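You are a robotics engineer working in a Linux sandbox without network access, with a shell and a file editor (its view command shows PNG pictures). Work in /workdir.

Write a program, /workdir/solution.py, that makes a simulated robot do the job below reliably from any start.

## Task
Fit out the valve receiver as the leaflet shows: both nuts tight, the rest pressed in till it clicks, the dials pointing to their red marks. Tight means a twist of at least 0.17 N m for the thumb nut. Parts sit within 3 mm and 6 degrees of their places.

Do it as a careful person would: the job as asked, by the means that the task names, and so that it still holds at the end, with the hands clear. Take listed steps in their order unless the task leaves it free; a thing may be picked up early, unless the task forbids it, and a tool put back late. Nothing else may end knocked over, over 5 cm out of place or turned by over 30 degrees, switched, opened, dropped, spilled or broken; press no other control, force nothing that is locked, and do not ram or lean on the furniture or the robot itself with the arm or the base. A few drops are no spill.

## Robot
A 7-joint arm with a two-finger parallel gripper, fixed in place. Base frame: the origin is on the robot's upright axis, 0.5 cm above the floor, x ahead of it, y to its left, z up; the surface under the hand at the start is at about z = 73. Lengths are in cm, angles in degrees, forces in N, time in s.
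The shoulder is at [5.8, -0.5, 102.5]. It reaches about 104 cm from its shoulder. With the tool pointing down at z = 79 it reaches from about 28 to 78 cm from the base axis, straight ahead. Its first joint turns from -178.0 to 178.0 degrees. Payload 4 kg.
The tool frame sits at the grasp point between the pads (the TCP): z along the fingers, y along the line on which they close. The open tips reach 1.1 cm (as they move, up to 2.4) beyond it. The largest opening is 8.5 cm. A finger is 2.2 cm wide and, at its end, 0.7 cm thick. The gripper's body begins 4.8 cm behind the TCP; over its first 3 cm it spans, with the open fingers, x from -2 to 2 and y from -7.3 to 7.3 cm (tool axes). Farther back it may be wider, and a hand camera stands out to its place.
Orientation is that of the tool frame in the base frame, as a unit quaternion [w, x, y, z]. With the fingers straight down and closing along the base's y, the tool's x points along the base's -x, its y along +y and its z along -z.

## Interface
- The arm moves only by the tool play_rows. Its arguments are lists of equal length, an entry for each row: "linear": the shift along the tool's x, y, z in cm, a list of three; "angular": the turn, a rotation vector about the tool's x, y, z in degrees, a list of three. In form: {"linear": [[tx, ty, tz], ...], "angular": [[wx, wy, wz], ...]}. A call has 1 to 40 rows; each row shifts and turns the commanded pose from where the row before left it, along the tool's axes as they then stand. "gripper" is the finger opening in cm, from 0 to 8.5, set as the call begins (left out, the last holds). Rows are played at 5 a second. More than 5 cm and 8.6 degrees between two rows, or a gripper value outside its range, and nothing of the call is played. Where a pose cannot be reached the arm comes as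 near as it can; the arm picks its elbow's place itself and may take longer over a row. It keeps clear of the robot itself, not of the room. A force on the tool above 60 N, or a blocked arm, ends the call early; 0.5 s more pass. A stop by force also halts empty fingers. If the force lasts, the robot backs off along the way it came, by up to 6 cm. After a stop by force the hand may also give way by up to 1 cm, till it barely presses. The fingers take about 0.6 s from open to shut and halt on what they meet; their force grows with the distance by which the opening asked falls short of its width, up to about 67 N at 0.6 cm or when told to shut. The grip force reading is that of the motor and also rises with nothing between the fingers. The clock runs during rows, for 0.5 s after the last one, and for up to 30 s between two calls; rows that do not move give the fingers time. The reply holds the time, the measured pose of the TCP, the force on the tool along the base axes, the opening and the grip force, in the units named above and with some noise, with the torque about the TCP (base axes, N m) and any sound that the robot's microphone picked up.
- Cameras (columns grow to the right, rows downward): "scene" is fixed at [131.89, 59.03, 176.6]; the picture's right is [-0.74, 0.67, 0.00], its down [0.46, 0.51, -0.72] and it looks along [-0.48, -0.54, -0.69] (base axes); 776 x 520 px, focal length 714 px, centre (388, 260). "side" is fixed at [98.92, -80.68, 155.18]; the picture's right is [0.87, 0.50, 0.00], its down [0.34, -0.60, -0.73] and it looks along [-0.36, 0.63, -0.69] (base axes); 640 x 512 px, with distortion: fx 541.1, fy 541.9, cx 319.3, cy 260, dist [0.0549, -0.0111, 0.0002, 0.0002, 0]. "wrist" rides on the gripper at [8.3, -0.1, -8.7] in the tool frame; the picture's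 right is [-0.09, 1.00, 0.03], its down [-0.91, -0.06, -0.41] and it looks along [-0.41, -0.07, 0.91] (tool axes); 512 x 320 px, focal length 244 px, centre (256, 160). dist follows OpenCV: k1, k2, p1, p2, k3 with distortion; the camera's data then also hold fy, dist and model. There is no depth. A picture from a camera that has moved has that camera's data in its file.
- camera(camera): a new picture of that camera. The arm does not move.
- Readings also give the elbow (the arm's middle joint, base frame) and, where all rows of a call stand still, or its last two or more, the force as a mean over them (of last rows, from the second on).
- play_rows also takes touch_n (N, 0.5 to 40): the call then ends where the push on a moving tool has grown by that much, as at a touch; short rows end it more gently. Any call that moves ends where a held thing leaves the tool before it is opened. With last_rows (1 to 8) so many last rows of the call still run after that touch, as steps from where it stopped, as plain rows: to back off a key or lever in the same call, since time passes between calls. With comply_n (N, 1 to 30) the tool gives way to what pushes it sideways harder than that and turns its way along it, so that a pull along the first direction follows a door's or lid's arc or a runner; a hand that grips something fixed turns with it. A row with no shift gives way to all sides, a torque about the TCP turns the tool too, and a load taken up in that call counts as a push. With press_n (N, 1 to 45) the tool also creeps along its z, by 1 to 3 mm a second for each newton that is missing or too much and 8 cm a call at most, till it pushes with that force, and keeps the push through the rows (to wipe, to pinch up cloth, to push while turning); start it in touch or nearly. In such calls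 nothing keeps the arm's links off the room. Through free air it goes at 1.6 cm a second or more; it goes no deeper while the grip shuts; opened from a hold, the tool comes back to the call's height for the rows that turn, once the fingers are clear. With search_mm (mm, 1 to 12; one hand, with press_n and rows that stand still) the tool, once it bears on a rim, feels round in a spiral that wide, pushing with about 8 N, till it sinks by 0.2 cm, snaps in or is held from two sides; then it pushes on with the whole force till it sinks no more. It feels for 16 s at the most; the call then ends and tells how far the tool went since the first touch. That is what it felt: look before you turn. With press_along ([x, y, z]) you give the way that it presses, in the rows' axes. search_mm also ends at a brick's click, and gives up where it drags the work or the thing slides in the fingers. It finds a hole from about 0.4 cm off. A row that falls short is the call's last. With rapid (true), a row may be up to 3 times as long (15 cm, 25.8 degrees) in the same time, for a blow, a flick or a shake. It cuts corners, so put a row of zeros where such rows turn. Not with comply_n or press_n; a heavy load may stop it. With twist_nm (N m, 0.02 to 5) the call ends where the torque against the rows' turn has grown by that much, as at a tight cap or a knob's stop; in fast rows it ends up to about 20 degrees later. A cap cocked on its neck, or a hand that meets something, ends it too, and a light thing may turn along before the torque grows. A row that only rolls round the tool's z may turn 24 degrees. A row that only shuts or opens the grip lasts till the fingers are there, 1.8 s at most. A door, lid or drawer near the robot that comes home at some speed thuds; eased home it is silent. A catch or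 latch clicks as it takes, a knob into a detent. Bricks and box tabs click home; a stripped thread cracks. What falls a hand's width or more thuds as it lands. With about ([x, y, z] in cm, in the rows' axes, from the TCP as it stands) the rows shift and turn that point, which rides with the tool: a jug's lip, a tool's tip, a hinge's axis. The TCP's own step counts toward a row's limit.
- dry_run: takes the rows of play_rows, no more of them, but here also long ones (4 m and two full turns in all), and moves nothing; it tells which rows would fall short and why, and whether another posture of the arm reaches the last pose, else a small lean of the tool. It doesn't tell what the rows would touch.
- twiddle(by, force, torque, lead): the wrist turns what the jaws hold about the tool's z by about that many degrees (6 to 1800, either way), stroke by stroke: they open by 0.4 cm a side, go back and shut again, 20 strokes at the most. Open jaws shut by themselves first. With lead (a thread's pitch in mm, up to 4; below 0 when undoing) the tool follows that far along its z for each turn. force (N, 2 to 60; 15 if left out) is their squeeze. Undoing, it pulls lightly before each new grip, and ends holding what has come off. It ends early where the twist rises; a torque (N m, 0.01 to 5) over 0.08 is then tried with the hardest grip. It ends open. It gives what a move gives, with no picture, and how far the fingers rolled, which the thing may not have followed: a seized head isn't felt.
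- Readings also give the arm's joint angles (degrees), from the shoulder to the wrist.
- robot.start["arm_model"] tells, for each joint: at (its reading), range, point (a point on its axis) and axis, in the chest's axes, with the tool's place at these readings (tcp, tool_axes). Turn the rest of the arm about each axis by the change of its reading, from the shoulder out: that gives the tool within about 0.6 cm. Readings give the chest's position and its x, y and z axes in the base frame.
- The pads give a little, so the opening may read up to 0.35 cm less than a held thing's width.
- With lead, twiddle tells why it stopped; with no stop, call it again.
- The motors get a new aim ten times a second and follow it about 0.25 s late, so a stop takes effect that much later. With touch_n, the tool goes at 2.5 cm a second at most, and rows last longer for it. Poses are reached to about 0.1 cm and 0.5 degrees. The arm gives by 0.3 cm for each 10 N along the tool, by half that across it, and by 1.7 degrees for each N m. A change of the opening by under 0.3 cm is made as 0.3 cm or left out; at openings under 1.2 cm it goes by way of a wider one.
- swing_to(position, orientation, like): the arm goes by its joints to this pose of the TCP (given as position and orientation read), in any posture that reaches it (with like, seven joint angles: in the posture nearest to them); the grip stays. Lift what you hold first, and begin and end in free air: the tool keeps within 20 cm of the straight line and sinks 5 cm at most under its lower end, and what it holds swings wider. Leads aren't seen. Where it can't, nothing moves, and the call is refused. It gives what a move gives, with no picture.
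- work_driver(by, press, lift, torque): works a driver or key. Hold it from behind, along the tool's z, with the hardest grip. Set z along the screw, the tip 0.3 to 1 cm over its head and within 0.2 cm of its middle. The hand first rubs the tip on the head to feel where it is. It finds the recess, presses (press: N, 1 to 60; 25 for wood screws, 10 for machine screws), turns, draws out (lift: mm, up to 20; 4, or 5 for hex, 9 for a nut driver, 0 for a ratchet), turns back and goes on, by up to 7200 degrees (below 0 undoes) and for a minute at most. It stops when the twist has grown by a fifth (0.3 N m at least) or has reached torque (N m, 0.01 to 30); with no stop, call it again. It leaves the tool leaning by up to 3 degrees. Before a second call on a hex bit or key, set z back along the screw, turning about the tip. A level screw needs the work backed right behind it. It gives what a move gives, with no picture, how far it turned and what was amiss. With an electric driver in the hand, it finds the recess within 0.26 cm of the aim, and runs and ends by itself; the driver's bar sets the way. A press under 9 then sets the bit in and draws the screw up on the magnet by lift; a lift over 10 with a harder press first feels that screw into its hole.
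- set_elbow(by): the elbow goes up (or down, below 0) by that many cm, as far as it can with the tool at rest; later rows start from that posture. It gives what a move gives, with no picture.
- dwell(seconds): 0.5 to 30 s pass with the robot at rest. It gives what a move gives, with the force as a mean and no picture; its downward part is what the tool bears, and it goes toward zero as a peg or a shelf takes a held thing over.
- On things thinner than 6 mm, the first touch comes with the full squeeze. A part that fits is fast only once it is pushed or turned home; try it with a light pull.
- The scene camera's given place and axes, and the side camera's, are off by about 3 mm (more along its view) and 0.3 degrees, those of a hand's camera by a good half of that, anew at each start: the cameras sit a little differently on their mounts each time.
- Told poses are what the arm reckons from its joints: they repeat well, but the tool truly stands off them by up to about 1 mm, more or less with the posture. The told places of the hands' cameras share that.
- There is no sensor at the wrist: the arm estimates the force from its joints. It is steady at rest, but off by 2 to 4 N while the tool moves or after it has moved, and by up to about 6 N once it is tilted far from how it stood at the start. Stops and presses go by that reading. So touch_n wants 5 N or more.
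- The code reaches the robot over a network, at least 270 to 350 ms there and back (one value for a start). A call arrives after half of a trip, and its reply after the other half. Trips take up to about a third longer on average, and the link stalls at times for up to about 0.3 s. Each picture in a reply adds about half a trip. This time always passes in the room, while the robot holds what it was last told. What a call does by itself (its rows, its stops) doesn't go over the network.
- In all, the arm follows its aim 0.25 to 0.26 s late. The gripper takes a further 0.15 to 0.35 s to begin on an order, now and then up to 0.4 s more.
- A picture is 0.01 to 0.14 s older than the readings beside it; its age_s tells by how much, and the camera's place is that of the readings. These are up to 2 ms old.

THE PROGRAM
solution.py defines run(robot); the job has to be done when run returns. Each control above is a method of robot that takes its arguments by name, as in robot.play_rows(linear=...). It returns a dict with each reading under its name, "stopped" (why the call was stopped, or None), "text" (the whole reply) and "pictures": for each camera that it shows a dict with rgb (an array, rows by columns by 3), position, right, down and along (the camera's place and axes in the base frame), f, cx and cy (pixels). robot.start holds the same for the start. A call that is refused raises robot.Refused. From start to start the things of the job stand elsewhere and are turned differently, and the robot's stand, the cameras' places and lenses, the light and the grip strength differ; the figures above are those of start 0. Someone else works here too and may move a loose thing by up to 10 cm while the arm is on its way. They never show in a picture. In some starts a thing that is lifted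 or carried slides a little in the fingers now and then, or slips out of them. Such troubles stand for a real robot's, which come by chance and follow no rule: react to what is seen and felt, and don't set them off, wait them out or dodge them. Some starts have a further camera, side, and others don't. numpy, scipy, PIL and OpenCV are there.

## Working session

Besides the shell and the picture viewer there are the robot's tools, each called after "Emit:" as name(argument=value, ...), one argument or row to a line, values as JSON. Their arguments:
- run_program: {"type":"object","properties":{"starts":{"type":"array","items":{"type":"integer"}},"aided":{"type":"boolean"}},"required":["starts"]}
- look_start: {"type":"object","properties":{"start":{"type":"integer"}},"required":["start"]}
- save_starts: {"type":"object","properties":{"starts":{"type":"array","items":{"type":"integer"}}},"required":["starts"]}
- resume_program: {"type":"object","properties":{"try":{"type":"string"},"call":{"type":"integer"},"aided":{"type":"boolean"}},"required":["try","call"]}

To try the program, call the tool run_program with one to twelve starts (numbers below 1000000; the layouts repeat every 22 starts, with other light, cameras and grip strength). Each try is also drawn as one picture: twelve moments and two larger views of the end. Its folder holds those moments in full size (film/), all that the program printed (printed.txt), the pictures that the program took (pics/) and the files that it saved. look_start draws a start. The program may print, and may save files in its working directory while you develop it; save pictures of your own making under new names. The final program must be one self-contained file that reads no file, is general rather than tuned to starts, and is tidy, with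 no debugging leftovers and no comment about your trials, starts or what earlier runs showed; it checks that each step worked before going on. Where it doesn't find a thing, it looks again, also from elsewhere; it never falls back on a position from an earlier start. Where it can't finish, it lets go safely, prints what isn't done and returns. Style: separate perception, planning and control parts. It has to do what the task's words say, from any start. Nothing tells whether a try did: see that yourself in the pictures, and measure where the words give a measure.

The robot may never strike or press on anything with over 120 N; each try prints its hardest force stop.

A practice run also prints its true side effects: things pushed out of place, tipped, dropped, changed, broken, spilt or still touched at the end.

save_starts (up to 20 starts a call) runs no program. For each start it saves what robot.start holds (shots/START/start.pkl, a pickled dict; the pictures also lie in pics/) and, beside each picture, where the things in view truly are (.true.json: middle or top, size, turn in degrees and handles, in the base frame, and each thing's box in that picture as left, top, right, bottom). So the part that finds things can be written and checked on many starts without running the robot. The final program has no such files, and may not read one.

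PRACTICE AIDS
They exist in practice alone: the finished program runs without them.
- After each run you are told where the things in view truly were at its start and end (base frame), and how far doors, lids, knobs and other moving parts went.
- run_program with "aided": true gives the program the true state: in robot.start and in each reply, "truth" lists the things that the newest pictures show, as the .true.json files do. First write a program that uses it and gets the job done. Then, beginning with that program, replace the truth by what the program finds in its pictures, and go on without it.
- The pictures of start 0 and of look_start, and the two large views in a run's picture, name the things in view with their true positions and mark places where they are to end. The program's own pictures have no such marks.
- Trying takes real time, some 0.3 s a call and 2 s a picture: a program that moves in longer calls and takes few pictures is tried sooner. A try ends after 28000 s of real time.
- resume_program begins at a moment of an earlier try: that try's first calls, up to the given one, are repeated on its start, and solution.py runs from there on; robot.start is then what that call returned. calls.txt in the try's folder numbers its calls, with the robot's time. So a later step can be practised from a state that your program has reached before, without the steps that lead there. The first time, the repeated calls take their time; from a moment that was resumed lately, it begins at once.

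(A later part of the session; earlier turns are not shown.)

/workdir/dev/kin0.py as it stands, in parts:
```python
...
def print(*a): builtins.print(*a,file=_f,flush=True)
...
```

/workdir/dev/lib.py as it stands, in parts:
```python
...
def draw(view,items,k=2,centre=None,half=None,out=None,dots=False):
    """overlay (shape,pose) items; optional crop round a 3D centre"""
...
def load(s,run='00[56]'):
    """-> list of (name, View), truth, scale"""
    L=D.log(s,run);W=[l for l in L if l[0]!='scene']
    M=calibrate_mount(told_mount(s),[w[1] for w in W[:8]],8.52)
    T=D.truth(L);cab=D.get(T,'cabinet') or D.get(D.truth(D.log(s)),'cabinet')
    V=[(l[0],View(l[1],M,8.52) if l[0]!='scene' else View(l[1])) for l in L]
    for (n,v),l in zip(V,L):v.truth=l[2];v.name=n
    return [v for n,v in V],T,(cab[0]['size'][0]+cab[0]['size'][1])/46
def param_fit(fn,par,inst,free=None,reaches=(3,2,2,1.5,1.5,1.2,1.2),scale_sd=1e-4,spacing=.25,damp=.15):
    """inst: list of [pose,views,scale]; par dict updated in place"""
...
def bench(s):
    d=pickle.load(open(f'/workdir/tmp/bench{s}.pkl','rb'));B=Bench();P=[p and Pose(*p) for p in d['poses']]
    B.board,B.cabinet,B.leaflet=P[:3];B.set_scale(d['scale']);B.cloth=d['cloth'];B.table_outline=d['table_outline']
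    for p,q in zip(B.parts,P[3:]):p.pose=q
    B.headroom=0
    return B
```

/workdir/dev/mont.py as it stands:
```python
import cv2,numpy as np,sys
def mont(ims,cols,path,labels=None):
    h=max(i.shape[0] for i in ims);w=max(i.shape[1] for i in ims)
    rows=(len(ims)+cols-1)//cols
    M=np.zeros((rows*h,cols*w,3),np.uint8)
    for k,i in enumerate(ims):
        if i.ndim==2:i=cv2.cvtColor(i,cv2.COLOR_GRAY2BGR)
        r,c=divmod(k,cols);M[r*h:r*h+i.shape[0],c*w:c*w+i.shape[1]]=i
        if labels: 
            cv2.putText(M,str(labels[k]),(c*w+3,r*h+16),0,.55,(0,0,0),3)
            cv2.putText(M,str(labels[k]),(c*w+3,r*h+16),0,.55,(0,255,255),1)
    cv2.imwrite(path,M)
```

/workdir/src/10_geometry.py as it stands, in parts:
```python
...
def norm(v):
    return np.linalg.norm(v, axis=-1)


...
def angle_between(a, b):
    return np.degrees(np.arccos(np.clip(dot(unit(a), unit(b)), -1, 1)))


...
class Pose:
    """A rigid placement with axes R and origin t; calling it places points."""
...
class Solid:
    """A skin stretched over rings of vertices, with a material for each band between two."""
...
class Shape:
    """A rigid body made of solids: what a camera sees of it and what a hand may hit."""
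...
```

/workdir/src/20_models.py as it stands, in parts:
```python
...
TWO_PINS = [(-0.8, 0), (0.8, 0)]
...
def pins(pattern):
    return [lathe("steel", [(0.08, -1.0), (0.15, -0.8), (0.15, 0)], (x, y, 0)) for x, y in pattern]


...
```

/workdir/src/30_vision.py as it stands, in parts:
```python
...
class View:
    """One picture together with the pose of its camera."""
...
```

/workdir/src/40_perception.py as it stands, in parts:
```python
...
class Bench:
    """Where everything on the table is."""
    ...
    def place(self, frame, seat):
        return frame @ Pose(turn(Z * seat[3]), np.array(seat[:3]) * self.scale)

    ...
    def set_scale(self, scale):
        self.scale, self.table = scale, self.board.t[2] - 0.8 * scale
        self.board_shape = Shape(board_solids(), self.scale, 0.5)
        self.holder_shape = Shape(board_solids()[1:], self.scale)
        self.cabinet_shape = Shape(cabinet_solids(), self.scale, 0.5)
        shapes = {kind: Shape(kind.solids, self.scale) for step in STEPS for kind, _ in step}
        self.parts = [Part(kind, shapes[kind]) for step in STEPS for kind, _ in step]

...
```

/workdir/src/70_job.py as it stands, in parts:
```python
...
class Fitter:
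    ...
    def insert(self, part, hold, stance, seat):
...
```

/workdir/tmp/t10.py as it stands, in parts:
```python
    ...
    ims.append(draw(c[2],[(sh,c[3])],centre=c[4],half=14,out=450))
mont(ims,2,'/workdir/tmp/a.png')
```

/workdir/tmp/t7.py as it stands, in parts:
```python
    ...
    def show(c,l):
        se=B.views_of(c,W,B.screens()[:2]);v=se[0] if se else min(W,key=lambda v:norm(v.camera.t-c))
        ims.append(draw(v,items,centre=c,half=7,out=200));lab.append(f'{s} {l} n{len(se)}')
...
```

```bash
cd /workdir && cat > dev/show.py <<'E'
"""python dev/show.py RUN_START:n,n-m [more] -> tmp/a.png ; env W=tile size, C=columns"""
import sys,glob,cv2,os,numpy as np
W=int(os.environ.get('W',300));C=int(os.environ.get('C',4));ims=[]
for a in sys.argv[1:]:
    r,ns=a.split(':');run,st=r.split('_')
    for n in ns.split(','):
        lo,hi=(n.split('-')*2)[:2] if '-' in n else (n,n)
        for k in range(int(lo),int(hi)+1):
            for f in glob.glob(f'/workdir/runs/{int(run):03d}_start{st}/d{k:03d}_*.jpg'):
                im=cv2.imread(f)
                tiles=[im[:,j:j+400] for j in range(0,im.shape[1],400)] if im.shape[0]==400 else [np.pad(im[:,j:j+512],((96,96),(0,0),(0,0))) for j in range(0,im.shape[1],512)] if im.shape[0]==320 else [im]
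                for t in tiles:
                    t=cv2.resize(t,(W,W),interpolation=cv2.INTER_AREA);cv2.putText(t,st+':'+os.path.basename(f)[1:-4],(3,14),0,.45,(0,255,255),1,cv2.LINE_AA);ims.append(t)
C=min(C,len(ims));ims+=[ims[0]*0]*(-len(ims)%C)
cv2.imwrite('/workdir/tmp/a.png',np.vstack([np.hstack(ims[k:k+C]) for k in range(0,len(ims),C)]))
E
python dev/show.py 8_6:4,6,8,11,13,14,15,17,21,22,36,37; grep -E 'search_mm|twidd |press_n|WANTED|stopped|sound|heard' runs/008_start6/log.txt | sed -e "s/'press_along': \[[^]]*\]//; s/'d': \[0.0, 0.0, 0.0\], //; s/ q \[[^]]*\]//" | cut -c1-420 | head -34
```

```text
   . 47 102.0 play_ {'n': 10, 'press_n': 8, 'search_mm': 3, } p [37.19, 54.71, 83.88] F [-0.54, 0.92, 5.87] T [0.05, -0.21, -0.2] g 3.87 33.3 {'the tool went since the first touch': [-0.1, -0.07, -0.1]}
   . 76 161.9 play_ {'n': 10, 'press_n': 8, 'search_mm': 3, } p [33.81, 51.08, 83.32] F [0.02, 1.43, 7.76] T [-0.46, 0.25, 0.13] g 2.31 31.7 {'the tool went since the first touch': [-0.11, -0.13, -0.13]}
   . 78 225.1 twidd {'by': 1080, 'force': 15, 'torque': 0.25, 'lead': 1.5} p [33.86, 51.0, 83.31] F [-0.38, 2.31, -0.86] T [-0.3, -0.11, -0.1] g 3.48 0.1 {'fingers rolled': 880.0, 'strokes': 6}
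   . 80 296.8 twidd {'by': 1080, 'force': 15, 'torque': 0.25, 'lead': 1.5} p [33.91, 51.15, 83.14] F [0.45, 0.66, 0.69] T [-0.25, 0.11, 0.02] g 3.43 0.1 {'fingers rolled': 900.0, 'strokes': 6}
   . 82 348.8 twidd {'by': 1080, 'force': 15, 'torque': 0.25, 'lead': 1.5} p [33.94, 51.08, 83.09] F [0.88, 0.53, 0.41] T [-0.09, 0.21, 0.12] g 3.43 0.1 {'stopped': 'the twist at the wrist rose to the torque asked for', 'fingers rolled': 450.0, 'strokes': 5}
   . 102 378.4 play_ {'n': 3, 'd': [0.47, -0.1, -6.98]} p [29.78, 44.46, 87.97] F [0.2, 2.4, -1.5] T [-0.42, 0.03, -0.01] g 1.32 0.0 {'stopped': 'stopped in row 3: the held thing left the tool; the commanded pose is now the measured one', 'stopped in row 3': 'the held thing left the tool; the commanded pose is now the measured one'}
   . 109 405.4 play_ {'n': 10, 'press_n': 8, 'search_mm': 3, } p [40.53, 58.22, 82.85] F [-2.38, 0.51, 7.82] T [-0.02, -0.19, 0.04] g 1.43 0.0 {'the tool went since the first touch': [0.06, 0.08, -0.01]}
   . 111 467.2 twidd {'by': 1080, 'force': 15, 'torque': 0.25, 'lead': 1.5} p [40.3, 57.82, 82.91] F [-0.18, 1.66, -0.09] T [-0.25, 0.17, 0.11] g 1.28 0.1 {'fingers rolled': 860.0, 'strokes': 6}
   . 113 539.0 twidd {'by': 1080, 'force': 15, 'torque': 0.25, 'lead': 1.5} p [40.35, 57.78, 82.89] F [0.13, 1.47, 1.24] T [-0.32, 0.15, 0.13] g 1.28 0.3 {'fingers rolled': 900.0, 'strokes': 6}
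   . 115 610.5 twidd {'by': 1080, 'force': 15, 'torque': 0.25, 'lead': 1.5} p [40.34, 57.79, 82.88] F [0.42, 0.9, 0.91] T [-0.22, 0.02, 0.02] g 1.28 0.1 {'fingers rolled': 900.0, 'strokes': 6}
   . 162 721.4 play_ {'n': 10, 'press_n': 12, 'search_mm': 3, } p [45.04, 43.49, 83.58] F [2.19, -1.27, 6.96] T [0.13, 0.4, 0.43] g 2.6 32.5 {'the tool went since the first touch': [-0.25, 0.36, -0.04]}
   . 164 723.9 play_ {'n': 6, 'press_n': 20, } p [44.99, 43.5, 83.53] F [-3.19, 0.08, 17.12] T [0.27, 0.29, 0.49] g 2.6 33.0 
   . 165 726.0 play_ {'n': 6, 'press_n': 30, } p [44.99, 43.52, 83.38] F [-6.39, -4.75, 27.72] T [0.44, 0.14, 0.77] g 2.6 33.1 {'heard': 'snap'}
   . 166 728.0 play_ {'n': 6, 'press_n': 45, } p [45.06, 43.53, 83.19] F [-9.87, -7.35, 41.85] T [0.45, 0.32, 0.76] g 2.6 32.6 
   . 168 731.4 play_ {'n': 2, 'd': [2.33, 0.03, -1.88]} p [45.15, 42.92, 82.94] F [1.7, -0.9, -2.2] T [0.08, 0.24, 0.24] g 4.05 0.1 {'stopped': 'stopped in row 2: the held thing left the tool; the commanded pose is now the measured one', 'stopped in row 2': 'the held thing left the tool; the commanded pose is now the measured one'}
   . 186 768.3 play_ {'n': 6, 'd': [-0.74, -0.08, 2.88], 'touch_n': 7} p [69.74, 10.03, 77.31] F [-0.6, -0.4, 2.0] T [0.06, 0.02, 0.15] g 2.68 40.5 {'stopped': "stopped in row 6: the force on the tool changed by as much as was asked; the commanded pose now lies on the row's line, as far along as the tool got", 'stopped in row 6': "the force on the tool changed by as much as was asked; the commanded pose now lies on t
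   . 209 811.5 play_ {'n': 10, 'press_n': 12, 'search_mm': 3, } p [41.38, 47.09, 83.49] F [0.53, -2.3, 6.49] T [-0.08, 0.28, 0.41] g 2.6 40.7 {'stopped': 'stopped in row 10: it sank and bears again, or is held from two sides; the commanded pose is now the measured one', 'the tool went since the first touch': [-0.16, -0.33, -0.83], 'stopped in row 10': 'it sank and bears again, or is held from two sides; the commanded
   . 211 814.1 play_ {'n': 6, 'press_n': 20, } p [41.35, 47.11, 83.42] F [-3.79, -8.32, 16.83] T [0.08, 0.25, 0.44] g 2.6 40.0 
   . 212 816.2 play_ {'n': 6, 'press_n': 30, } p [41.4, 47.13, 83.36] F [-6.09, -11.35, 27.63] T [0.16, 0.16, 0.48] g 2.6 40.6 
   . 213 818.2 play_ {'n': 6, 'press_n': 45, } p [41.43, 47.15, 83.25] F [-9.47, -16.2, 41.85] T [0.25, 0.05, 0.46] g 2.6 40.3 {'heard': 'snap'}
   . 237 862.3 play_ {'n': 10, 'press_n': 12, 'search_mm': 3, } p [51.17, 46.25, 83.98] F [0.0, -0.56, 6.31] T [-0.29, 0.3, 0.43] g 2.53 32.7 {'stopped': 'stopped in row 10: it sank and bears again, or is held from two sides; the commanded pose is now the measured one', 'the tool went since the first touch': [-0.01, -0.27, -1.04], 'heard': 'snap', 'stopped in row 10': 'it sank and bears again, or is held from two sid
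   . 239 864.9 play_ {'n': 6, 'press_n': 20, } p [51.17, 46.25, 83.96] F [-2.83, -4.4, 15.86] T [-0.3, 0.46, 0.44] g 2.53 32.1 
   . 240 867.0 play_ {'n': 6, 'press_n': 30, } p [51.2, 46.3, 83.88] F [-6.42, -8.09, 27.31] T [-0.26, 0.41, 0.38] g 2.53 32.5 
   . 241 869.0 play_ {'n': 6, 'press_n': 45, } p [51.26, 46.4, 83.67] F [-8.49, -11.04, 40.86] T [-0.18, 0.83, 0.41] g 2.55 33.6 
   . 268 916.0 play_ {'n': 10, 'press_n': 12, 'search_mm': 3, } p [46.67, 51.35, 83.55] F [1.61, 0.25, 7.23] T [0.22, 0.26, 0.1] g 2.6 40.5 {'stopped': 'stopped in row 10: it sank and bears again, or is held from two sides; the commanded pose is now the measured one', 'the tool went since the first touch': [-0.17, 0.26, -0.84], 'stopped in row 10': 'it sank and bears again, or is held from two sides; the commanded po
   . 270 918.6 play_ {'n': 6, 'press_n': 20, } p [46.72, 51.33, 83.34] F [-2.58, -6.67, 15.83] T [0.04, 0.3, 0.09] g 2.6 40.4 {'heard': 'snap'}
   . 271 920.6 play_ {'n': 6, 'press_n': 30, } p [46.7, 51.4, 83.0] F [-5.61, -8.69, 26.01] T [-0.36, 0.26, 0.15] g 2.6 40.6 
   . 272 922.6 play_ {'n': 6, 'press_n': 45, } p [46.72, 51.44, 82.96] F [-9.69, -12.5, 41.78] T [-0.77, 0.49, 0.17] g 2.6 40.9 
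   . 298 997.0 play_ {'n': 10, 'press_n': 12, 'search_mm': 3, } p [43.15, 55.0, 84.09] F [-0.67, 0.71, 6.73] T [-0.28, 0.11, 0.2] g 1.43 24.1 {'stopped': 'stopped in row 10: it sank and bears again, or is held from two sides; the commanded pose is now the measured one', 'the tool went since the first touch': [-0.13, -0.12, -0.71], 'heard': 'snap', 'stopped in row 10': 'it sank and bears again, or is held from two sid
   . 300 999.5 play_ {'n': 6, 'press_n': 20, } p [43.27, 55.09, 83.59] F [-2.75, -3.11, 13.29] T [-0.11, 0.01, 0.36] g 1.41 24.8 
   . 301 1001.5 play_ {'n': 6, 'press_n': 30, } p [43.28, 55.11, 83.58] F [-6.18, -9.44, 27.29] T [-0.2, 0.09, 0.36] g 1.41 23.9 
   . 302 1003.6 play_ {'n': 6, 'press_n': 45, } p [43.29, 55.12, 83.57] F [-9.71, -14.85, 41.83] T [-0.33, 0.17, 0.37] g 1.41 23.8 
   . 382 1186.9 play_ {'n': 10, 'press_n': 12, 'search_mm': 3, } p [45.72, 41.3, 87.64] F [0.01, 0.18, 6.36] T [-0.04, 0.04, 0.07] g 3.28 24.4 {'the tool went since the first touch': [0.04, 0.27, -0.24]}
   . 384 1189.6 play_ {'n': 6, 'press_n': 20, } p [45.89, 41.35, 87.6] F [-4.42, -1.63, 17.04] T [-0.27, -0.12, 0.02] g 3.28 24.0 
```

View /workdir/tmp/a.png

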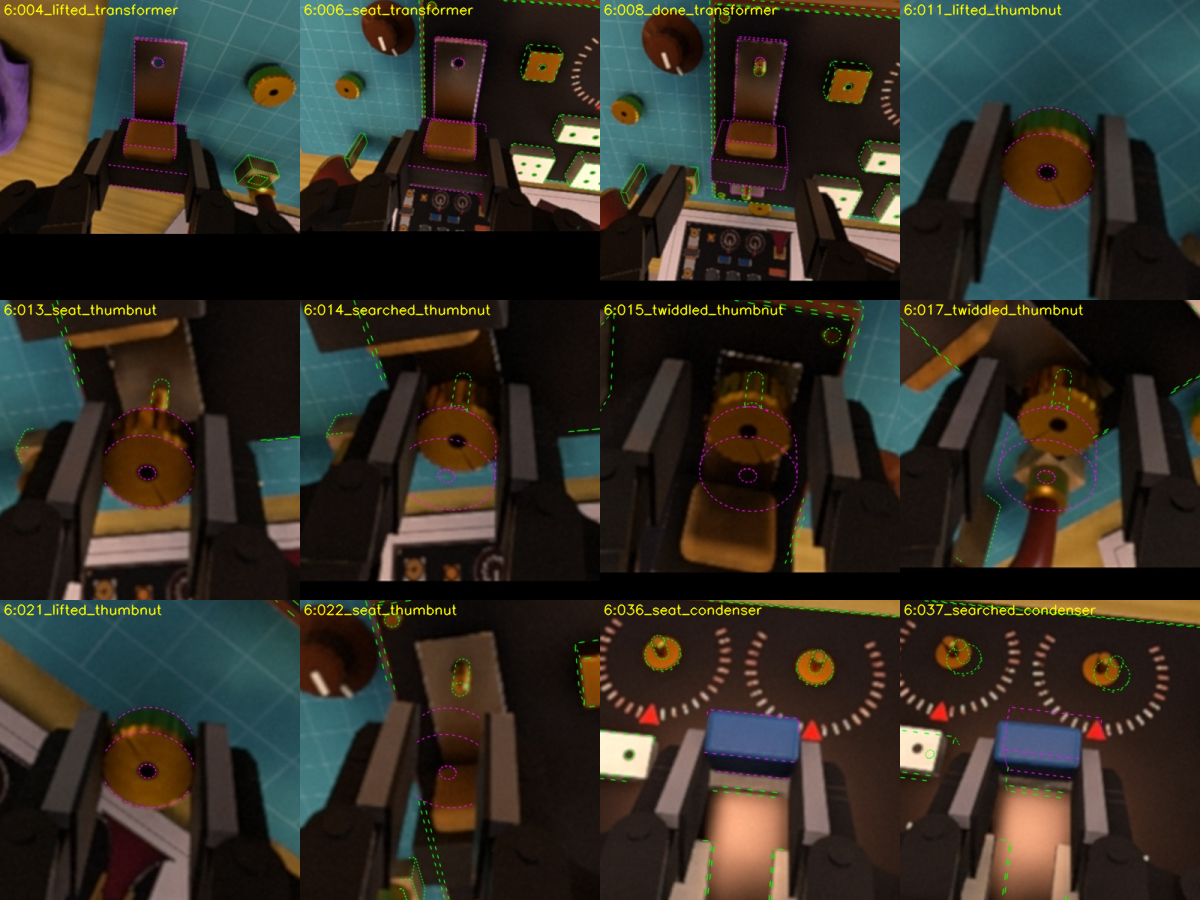

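```bash
cd /workdir
grep -E '^==|TROUBLE|^plan|^before|^searched|^pressed|_done_|not found|^width' runs/008_start6/log.txt | sed 's/array//g' | cut -c1-130 | tail -n +38; python dev/show.py 8_6:58-60,66-90; ls runs/008_start6 | grep jpg | wc -l
```

```text
searched (([ 0.1 , -0.26,  0.49]), ([ 0.82, -0.42,  0.07]))
pressed 20 (([ 0.07, -0.22,  0.46]), ([ 2.04, -0.56,  0.13]))
pressed 30 (([ 0.09, -0.15,  0.43]), ([ 2.73, -0.52,  0.01]))
pressed 45 (([ 0.09, -0.09,  0.35]), ([ 3.5 , -0.41,  0.21]))
d048_done_condenser q 0.25 true-est [-0.02 -0.07  0.11] tilt 0/1 yaw 136.0/-44
== dial attempt 0 call 216 t 822 cpu 24 wall 1327
plan direct 2.0 lean 35.0 [-0.75  0.    2.06] 4.3
width 2.53 for 2.5
before (([-0.11, -0.  ,  1.44]), ([ 0.37, -0.11, -0.21]))
searched (([0.03, 0.1 , 0.15]), ([ 0.11,  0.44, -0.07]))
pressed 20 (([-0.  ,  0.09,  0.13]), ([-0.07,  0.94, -0.12]))
pressed 30 (([-0.09,  0.08,  0.06]), ([-0.07,  1.45,  0.04]))
pressed 45 (([-0.23,  0.02, -0.15]), ([-0.5 ,  1.77,  0.09]))
d055_done_dial q 0.22 true-est [ 0.2  -0.09  0.06] tilt 0/0 yaw 137.0/-133
== dial attempt 0 call 244 t 873 cpu 26 wall 1399
plan direct 0.1 lean 1.0 [0.   0.   1.51] 4.3
width 2.6 for 2.5
before (([-0.04,  0.05,  1.4 ]), ([-0.08,  0.02, -0.21]))
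searched (([-0.12, -0.26,  0.55]), ([ 0.22, -0.26, -0.21]))
pressed 20 (([-0.15, -0.22,  0.34]), ([ 0.05, -0.07, -0.21]))
pressed 30 (([-0.19, -0.28,  0.  ]), ([ 0.14,  0.08, -0.12]))
pressed 45 (([-0.22, -0.29, -0.04]), ([ 0.2 , -0.14,  0.05]))
d062_done_dial q 0.24 true-est [ 0.14  0.1  -0.04] tilt 0/0 yaw 138.0/-134
== pilot light attempt 0 call 275 t 926 cpu 28 wall 1478
plan direct 0.1 lean 2.0 [0.   0.   1.55] 3.3
width 1.43 for 1.5
before (([ 0.02, -0.01,  1.28]), ([ 0.04,  0.3 , -0.34]))
searched (([0.04, 0.1 , 0.14]), ([-0.45, -0.68, -0.  ]))
pressed 20 (([ 0.1 , -0.07, -0.36]), ([-0.93, -0.84, -0.  ]))
pressed 30 (([ 0.13, -0.09, -0.37]), ([-1.08, -1.05, -0.  ]))
pressed 45 (([ 0.14, -0.11, -0.38]), ([-1.21, -1.15, -0.  ]))
d069_done_pilotlight q -0.40 true-est [0.14 0.04 0.13] tilt 2/0 yaw 74.0/106
== orange coil attempt 0 call 305 t 1008 cpu 30 wall 1600
plan relay 5.1 lean 1.0 [0.   0.   1.93] 5.7
width 3.87 for 3.9
== orange coil attempt 1 call 326 t 1055 cpu 31 wall 1645
plan direct 3.5 lean 46.0 [-0.75  0.    1.93] 5.7
width 3.87 for 3.9
TROUBLE it found no way there; nothing moved
== orange coil attempt 2 call 340 t 1092 cpu 32 wall 1680
d076_inspect_orangecoil not found
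TROUBLE it is not where it was
== green coil attempt 0 call 347 t 1105 cpu 32 wall 1697
TROUBLE it found no way there; nothing moved
== green coil attempt 1 call 349 t 1107 cpu 32 wall 1700
TROUBLE it found no way there; nothing moved
== green coil attempt 2 call 350 t 1107 cpu 32 wall 1700
TROUBLE it found no way there; nothing moved
== gold valve attempt 0 call 351 t 1107 cpu 33 wall 1701
d077_inspect_goldvalve not found
TROUBLE it is not where it was
== red valve attempt 0 call 358 t 1121 cpu 33 wall 1719
plan direct 0.1 lean 16.0 [0.   0.   1.04] 5.2
width 3.28 for 3.4
before (([0.04, 0.04, 1.28]), ([-0.1 , -0.02,  0.38]))
searched (([ 0.21, -0.3 ,  1.02]), ([-0.45, -0.13,  0.22]))
pressed 20 (([ 0.14, -0.5 ,  0.98]), ([-0.91, -0.34,  1.03]))
pressed 30 (([ 0.16, -0.64, -0.17]), ([-1.03, -0.34,  1.03]))
pressed 45 (([ 0.06, -0.81, -2.24]), ([-1.36,  0.13,  1.03]))
d084_done_redvalve q -0.22 true-est [0.53 0.72 0.95] tilt 0/0 yaw 34.0/136
== silver valve attempt 0 call 389 t 1198 cpu 35 wall 1857
plan direct 0.0 lean 0.0 [0.   0.   1.04] 5.2
width 3.23 for 3.4
before (([0.01, 0.08, 1.28]), ([-0.02,  0.25,  0.11]))
searched (([-0.75,  0.03,  1.08]), ([0.05, 0.47, 0.11]))
pressed 20 (([-0.72,  0.28,  1.02]), ([0.63, 0.42, 0.11]))
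pressed 30 (([-0.72,  0.42,  0.09]), ([0.96, 0.32, 0.11]))
pressed 45 (([-0.78,  0.64, -2.27]), ([1.35, 0.44, 0.11]))
d091_done_silvervalve q -0.14 true-est [-0.21  0.61  1.05] tilt 0/1 yaw 116.0/-44
== horn attempt 0 call 418 t 1262 cpu 37 wall 1955
plan direct 1.3 lean 11.0 [0.75 0.   1.85] 3.2
TROUBLE it has moved
== horn attempt 1 call 428 t 1283 cpu 39 wall 1976
plan direct 1.3 lean 11.0 [0.75 0.   1.85] 3.2
TROUBLE it has moved
== horn attempt 2 call 437 t 1296 cpu 40 wall 1988
plan direct 1.3 lean 11.0 [0.75 0.   1.85] 3.2
TROUBLE it has moved
97
```

```bash
cd /workdir && C=5 W=260 python dev/show.py 8_6:32,55,69,74-78,82,92,93; grep -B4 -m1 REFUSED runs/008_start6/log.txt | cut -c1-250; sed -n '338,342p' runs/008_start6/calls.txt | cut -c1-300; grep -E ' \. (16[6-9]|21[3-5]) ' runs/008_start6/log.txt | cut -c1-200
```

```text
   . 337 1085.6 play_ {'n': 4, 'd': [2.17, -0.01, -2.07]} p [71.86, 11.06, 79.84] F [1.9, 0.0, -3.0] T [0.18, 0.31, 0.34] g 3.87 32.6 q [-11, 67, -2, 58, -49, 69, 118] 
hold shift [ 0.06  0.03 -0.02] [-0.12  1.96 -0.34] support 0.52 [0.01 0.01 0.02 0.55 0.63 0.58]
d075_lifted_orangecoil q 0.86 true-est [ 0.06 -0.04 -0.23] tilt 91/93 yaw -6.0/-6
   . 339 1092.5 swing {} p [70.15, 36.95, 92.85] F [1.1, -1.2, -2.0] T [0.21, 0.18, 0.45] g 3.87 32.5 q [12, 50, -2, 90, -104, 44, 53] 
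   . swing_to REFUSED it found no way there; nothing moved
338 1085.9 s camera
339 1092.5 s swing_to
340 1096.7 s swing_to
341 1098.0 s play_rows
342 1098.3 s camera
   . 166 728.0 play_ {'n': 6, 'd': [0.0, 0.0, 0.0], 'press_n': 45, 'press_along': [-0.77, -0.01, 0.64]} p [45.06, 43.53, 83.19] F [-9.87, -7.35, 41.85] T [0.45, 0.32, 0.76] g 2.6 32.6 q [46, 43, -4, 1
   . 167 730.2 play_ {'n': 2, 'd': [0.0, 0.0, 0.0], 'gripper': 4.3} p [45.3, 43.46, 82.25] F [-6.07, -4.93, 35.48] T [0.07, 0.22, 0.27] g 4.16 5.3 q [48, 44, -3, 126, -7, -42, 5] 
   . 168 731.4 play_ {'n': 2, 'd': [2.33, 0.03, -1.88]} p [45.15, 42.92, 82.94] F [1.7, -0.9, -2.2] T [0.08, 0.24, 0.24] g 4.05 0.1 q [47, 42, -3, 125, -7, -36, 5] {'stopped': 'stopped in row 2: the h
   . 213 818.2 play_ {'n': 6, 'd': [0.0, 0.0, 0.0], 'press_n': 45, 'press_along': [-0.77, 0.01, 0.64]} p [41.43, 47.15, 83.25] F [-9.47, -16.2, 41.85] T [0.25, 0.05, 0.46] g 2.6 40.3 q [43, 46, -20, 1
   . 214 820.7 play_ {'n': 2, 'd': [0.0, 0.0, 0.0], 'gripper': 4.3} p [41.4, 47.12, 83.25] F [1.07, -0.67, 0.61] T [0.0, 0.33, 0.5] g 4.29 0.0 q [43, 46, -20, 126, -24, -48, 22] 
   . 215 822.0 play_ {'n': 2, 'd': [2.39, -0.01, -1.81]} p [41.54, 47.26, 83.32] F [2.6, -0.1, -1.8] T [0.08, 0.35, 0.4] g 4.29 0.1 q [44, 45, -19, 124, -27, -42, 24] 
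```

View /workdir/tmp/a.png

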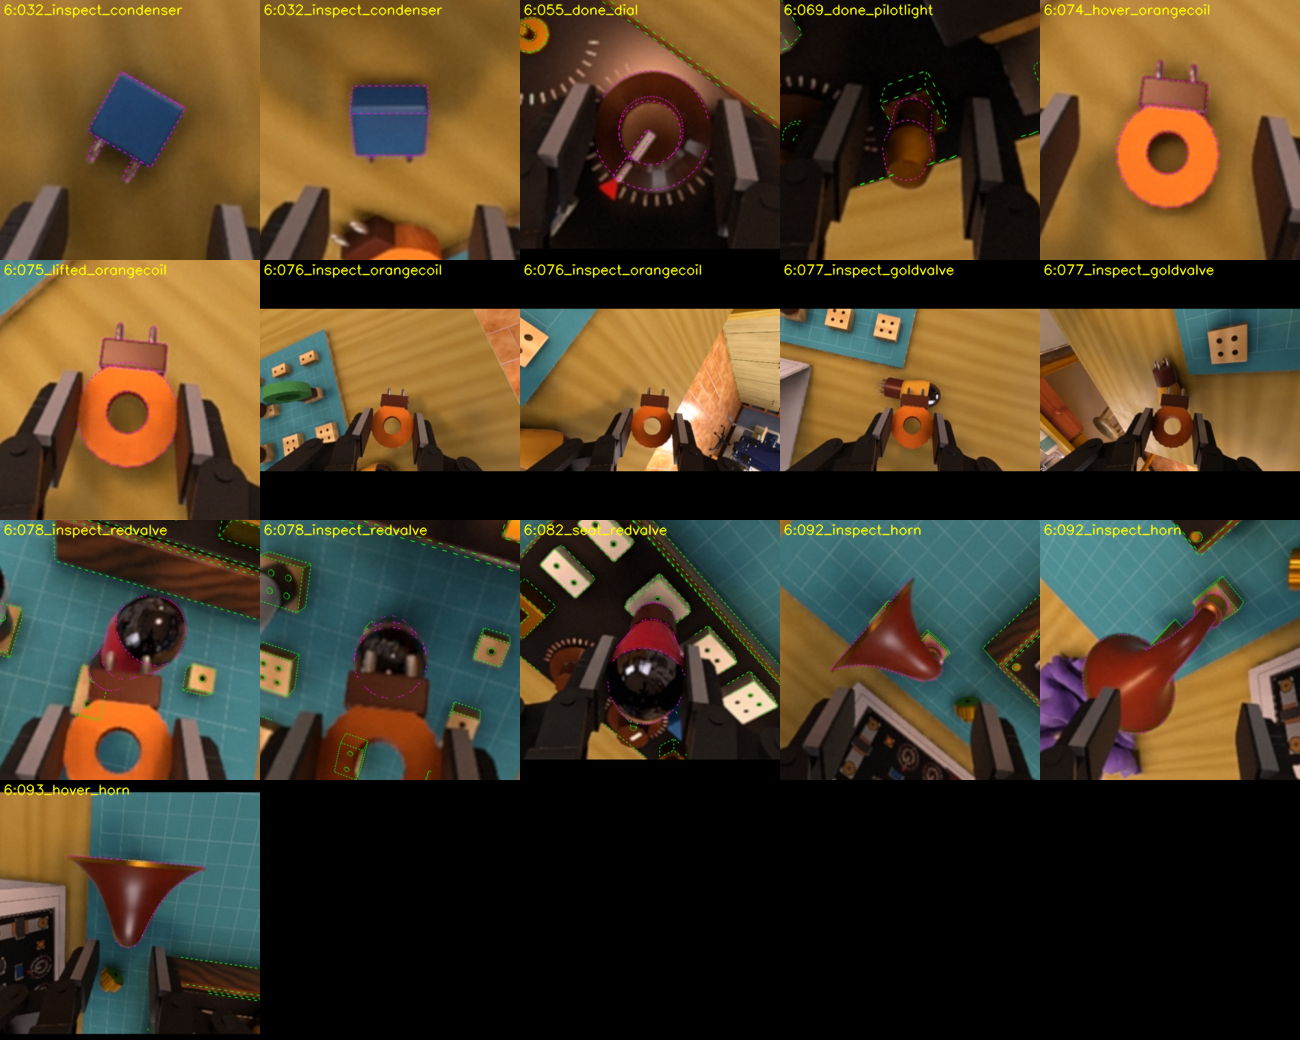

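```bash
cd /workdir && cat >> dev/lib.py <<'E'
def unplain(d):
    v=View.__new__(View);v.rgb=cv2.imdecode(d['rgb'],1);v.focal=d['f'];v.centre=d['centre'];v.camera=Pose(*d['camera']);v.opening=d['opening'];v.size=np.array(v.rgb.shape[1::-1]);v.votes={}
    if d['tool']:v.tool=Pose(*d['tool'])
    return v
def bench_of(d):
    B=Bench();P=[p and Pose(*p) for p in d['poses']]
    B.board,B.cabinet,B.leaflet=P[:3];B.set_scale(d['scale']);B.cloth=d['cloth'];B.table_outline=d['table_outline'];B.headroom=0
    for p,q,s in zip(B.parts,P[3:],d['seats']):p.pose=q;p.seat=s
    return B
def records(run,s,name='views'):
    out=[]
    with open(f'/workdir/runs/{run:03d}_start{s}/{name}.pkl','rb') as f:
        while True:
            try:out.append(pickle.load(f))
            except EOFError:return out
def rec(run,s,n):
    r=[r for r in records(run,s) if r['name'].startswith(f'd{n:03d}')][0];B=bench_of(r['state'])
    return B,(B.parts[r['part']] if r['part'] is not None else None),[unplain(v) for v in r['views']],r
def starts_of(run):return sorted(int(d.split('start')[1]) for d in glob.glob(f'/workdir/runs/{run:03d}_start*'))
E
cat > /tmp/t.py <<'E'
import sys;sys.path.insert(0,'/workdir/dev')
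from lib import *
print(os.path.getsize('/workdir/runs/008_start6/views.pkl')/1e6)
print([ (s,np.round([norm((bench(s).place(bench(s).cabinet,(12,y,0,0)).t-[6,0,0])[:2]) for y in(5,-5)]).tolist()) for s in D.STARTS])
def cond(p):
    def ring(a,b,c,z):return [[a,b-c,z],[a-c,b,z],[c-a,b,z],[-a,b-c,z],[-a,c-b,z],[c-a,-b,z],[a-c,-b,z],[a,c-b,z]]
    a,b,c=p['a'],p['b'],p['c']
    return [Solid([ring(a-c,b-c,.01,p['z0']),ring(a,b,c,p['z0']+c),ring(a,b,c,p['h']-c),ring(a-c,b-c,.01,p['h'])],'blue')]+pins(TWO_PINS)
inst=[]
for n in (29,32,39,42):
    B,p,V,r=rec(8,6,n);V+=rec(8,6,n+1)[2];inst.append([p.pose,V,B.scale])
par=dict(a=1.4,b=.7,c=.12,z0=0.,h=2.6)
param_fit(cond,par,inst,['a','b','c','h'],reaches=(4,3,3,2,2,1.5,1.5,1.2,1.2))
print([angle_between(i[0].axis,Z) for i in inst])
mont([draw(v,[(Shape(cond(par),i[2]),i[0])],centre=i[0](Z),half=2.6,out=300) for i in inst for v in i[1]],6,'/workdir/tmp/a.png')
E
python /tmp/t.py; du -sh runs; df -h /workdir | tail -1
```

```text
10.04318
[(1, [54.0, 63.0]), (2, [78.0, 77.0]), (3, [67.0, 73.0]), (4, [58.0, 63.0]), (5, [70.0, 76.0]), (6, [58.0, 67.0]), (29, [58.0, 60.0]), (8, [62.0, 71.0]), (31, [80.0, 79.0]), (10, [49.0, 59.0]), (11, [74.0, 73.0]), (12, [66.0, 66.0]), (22, [79.0, 81.0]), (13, [76.0, 75.0]), (14, [49.0, 47.0]), (15, [74.0, 73.0]), (16, [56.0, 57.0]), (17, [57.0, 52.0]), (18, [47.0, 51.0]), (19, [70.0, 60.0]), (20, [64.0, 73.0])]
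{'a': 1.362, 'b': 0.691, 'c': 0.134, 'z0': 0.0, 'h': 2.579} support 0.466
[94.76434558035253, 88.87449936728001, 94.30136001569147, 88.49629186562022]
918M	runs
/dev/vda        252G  2.5G   79G   4% /
```

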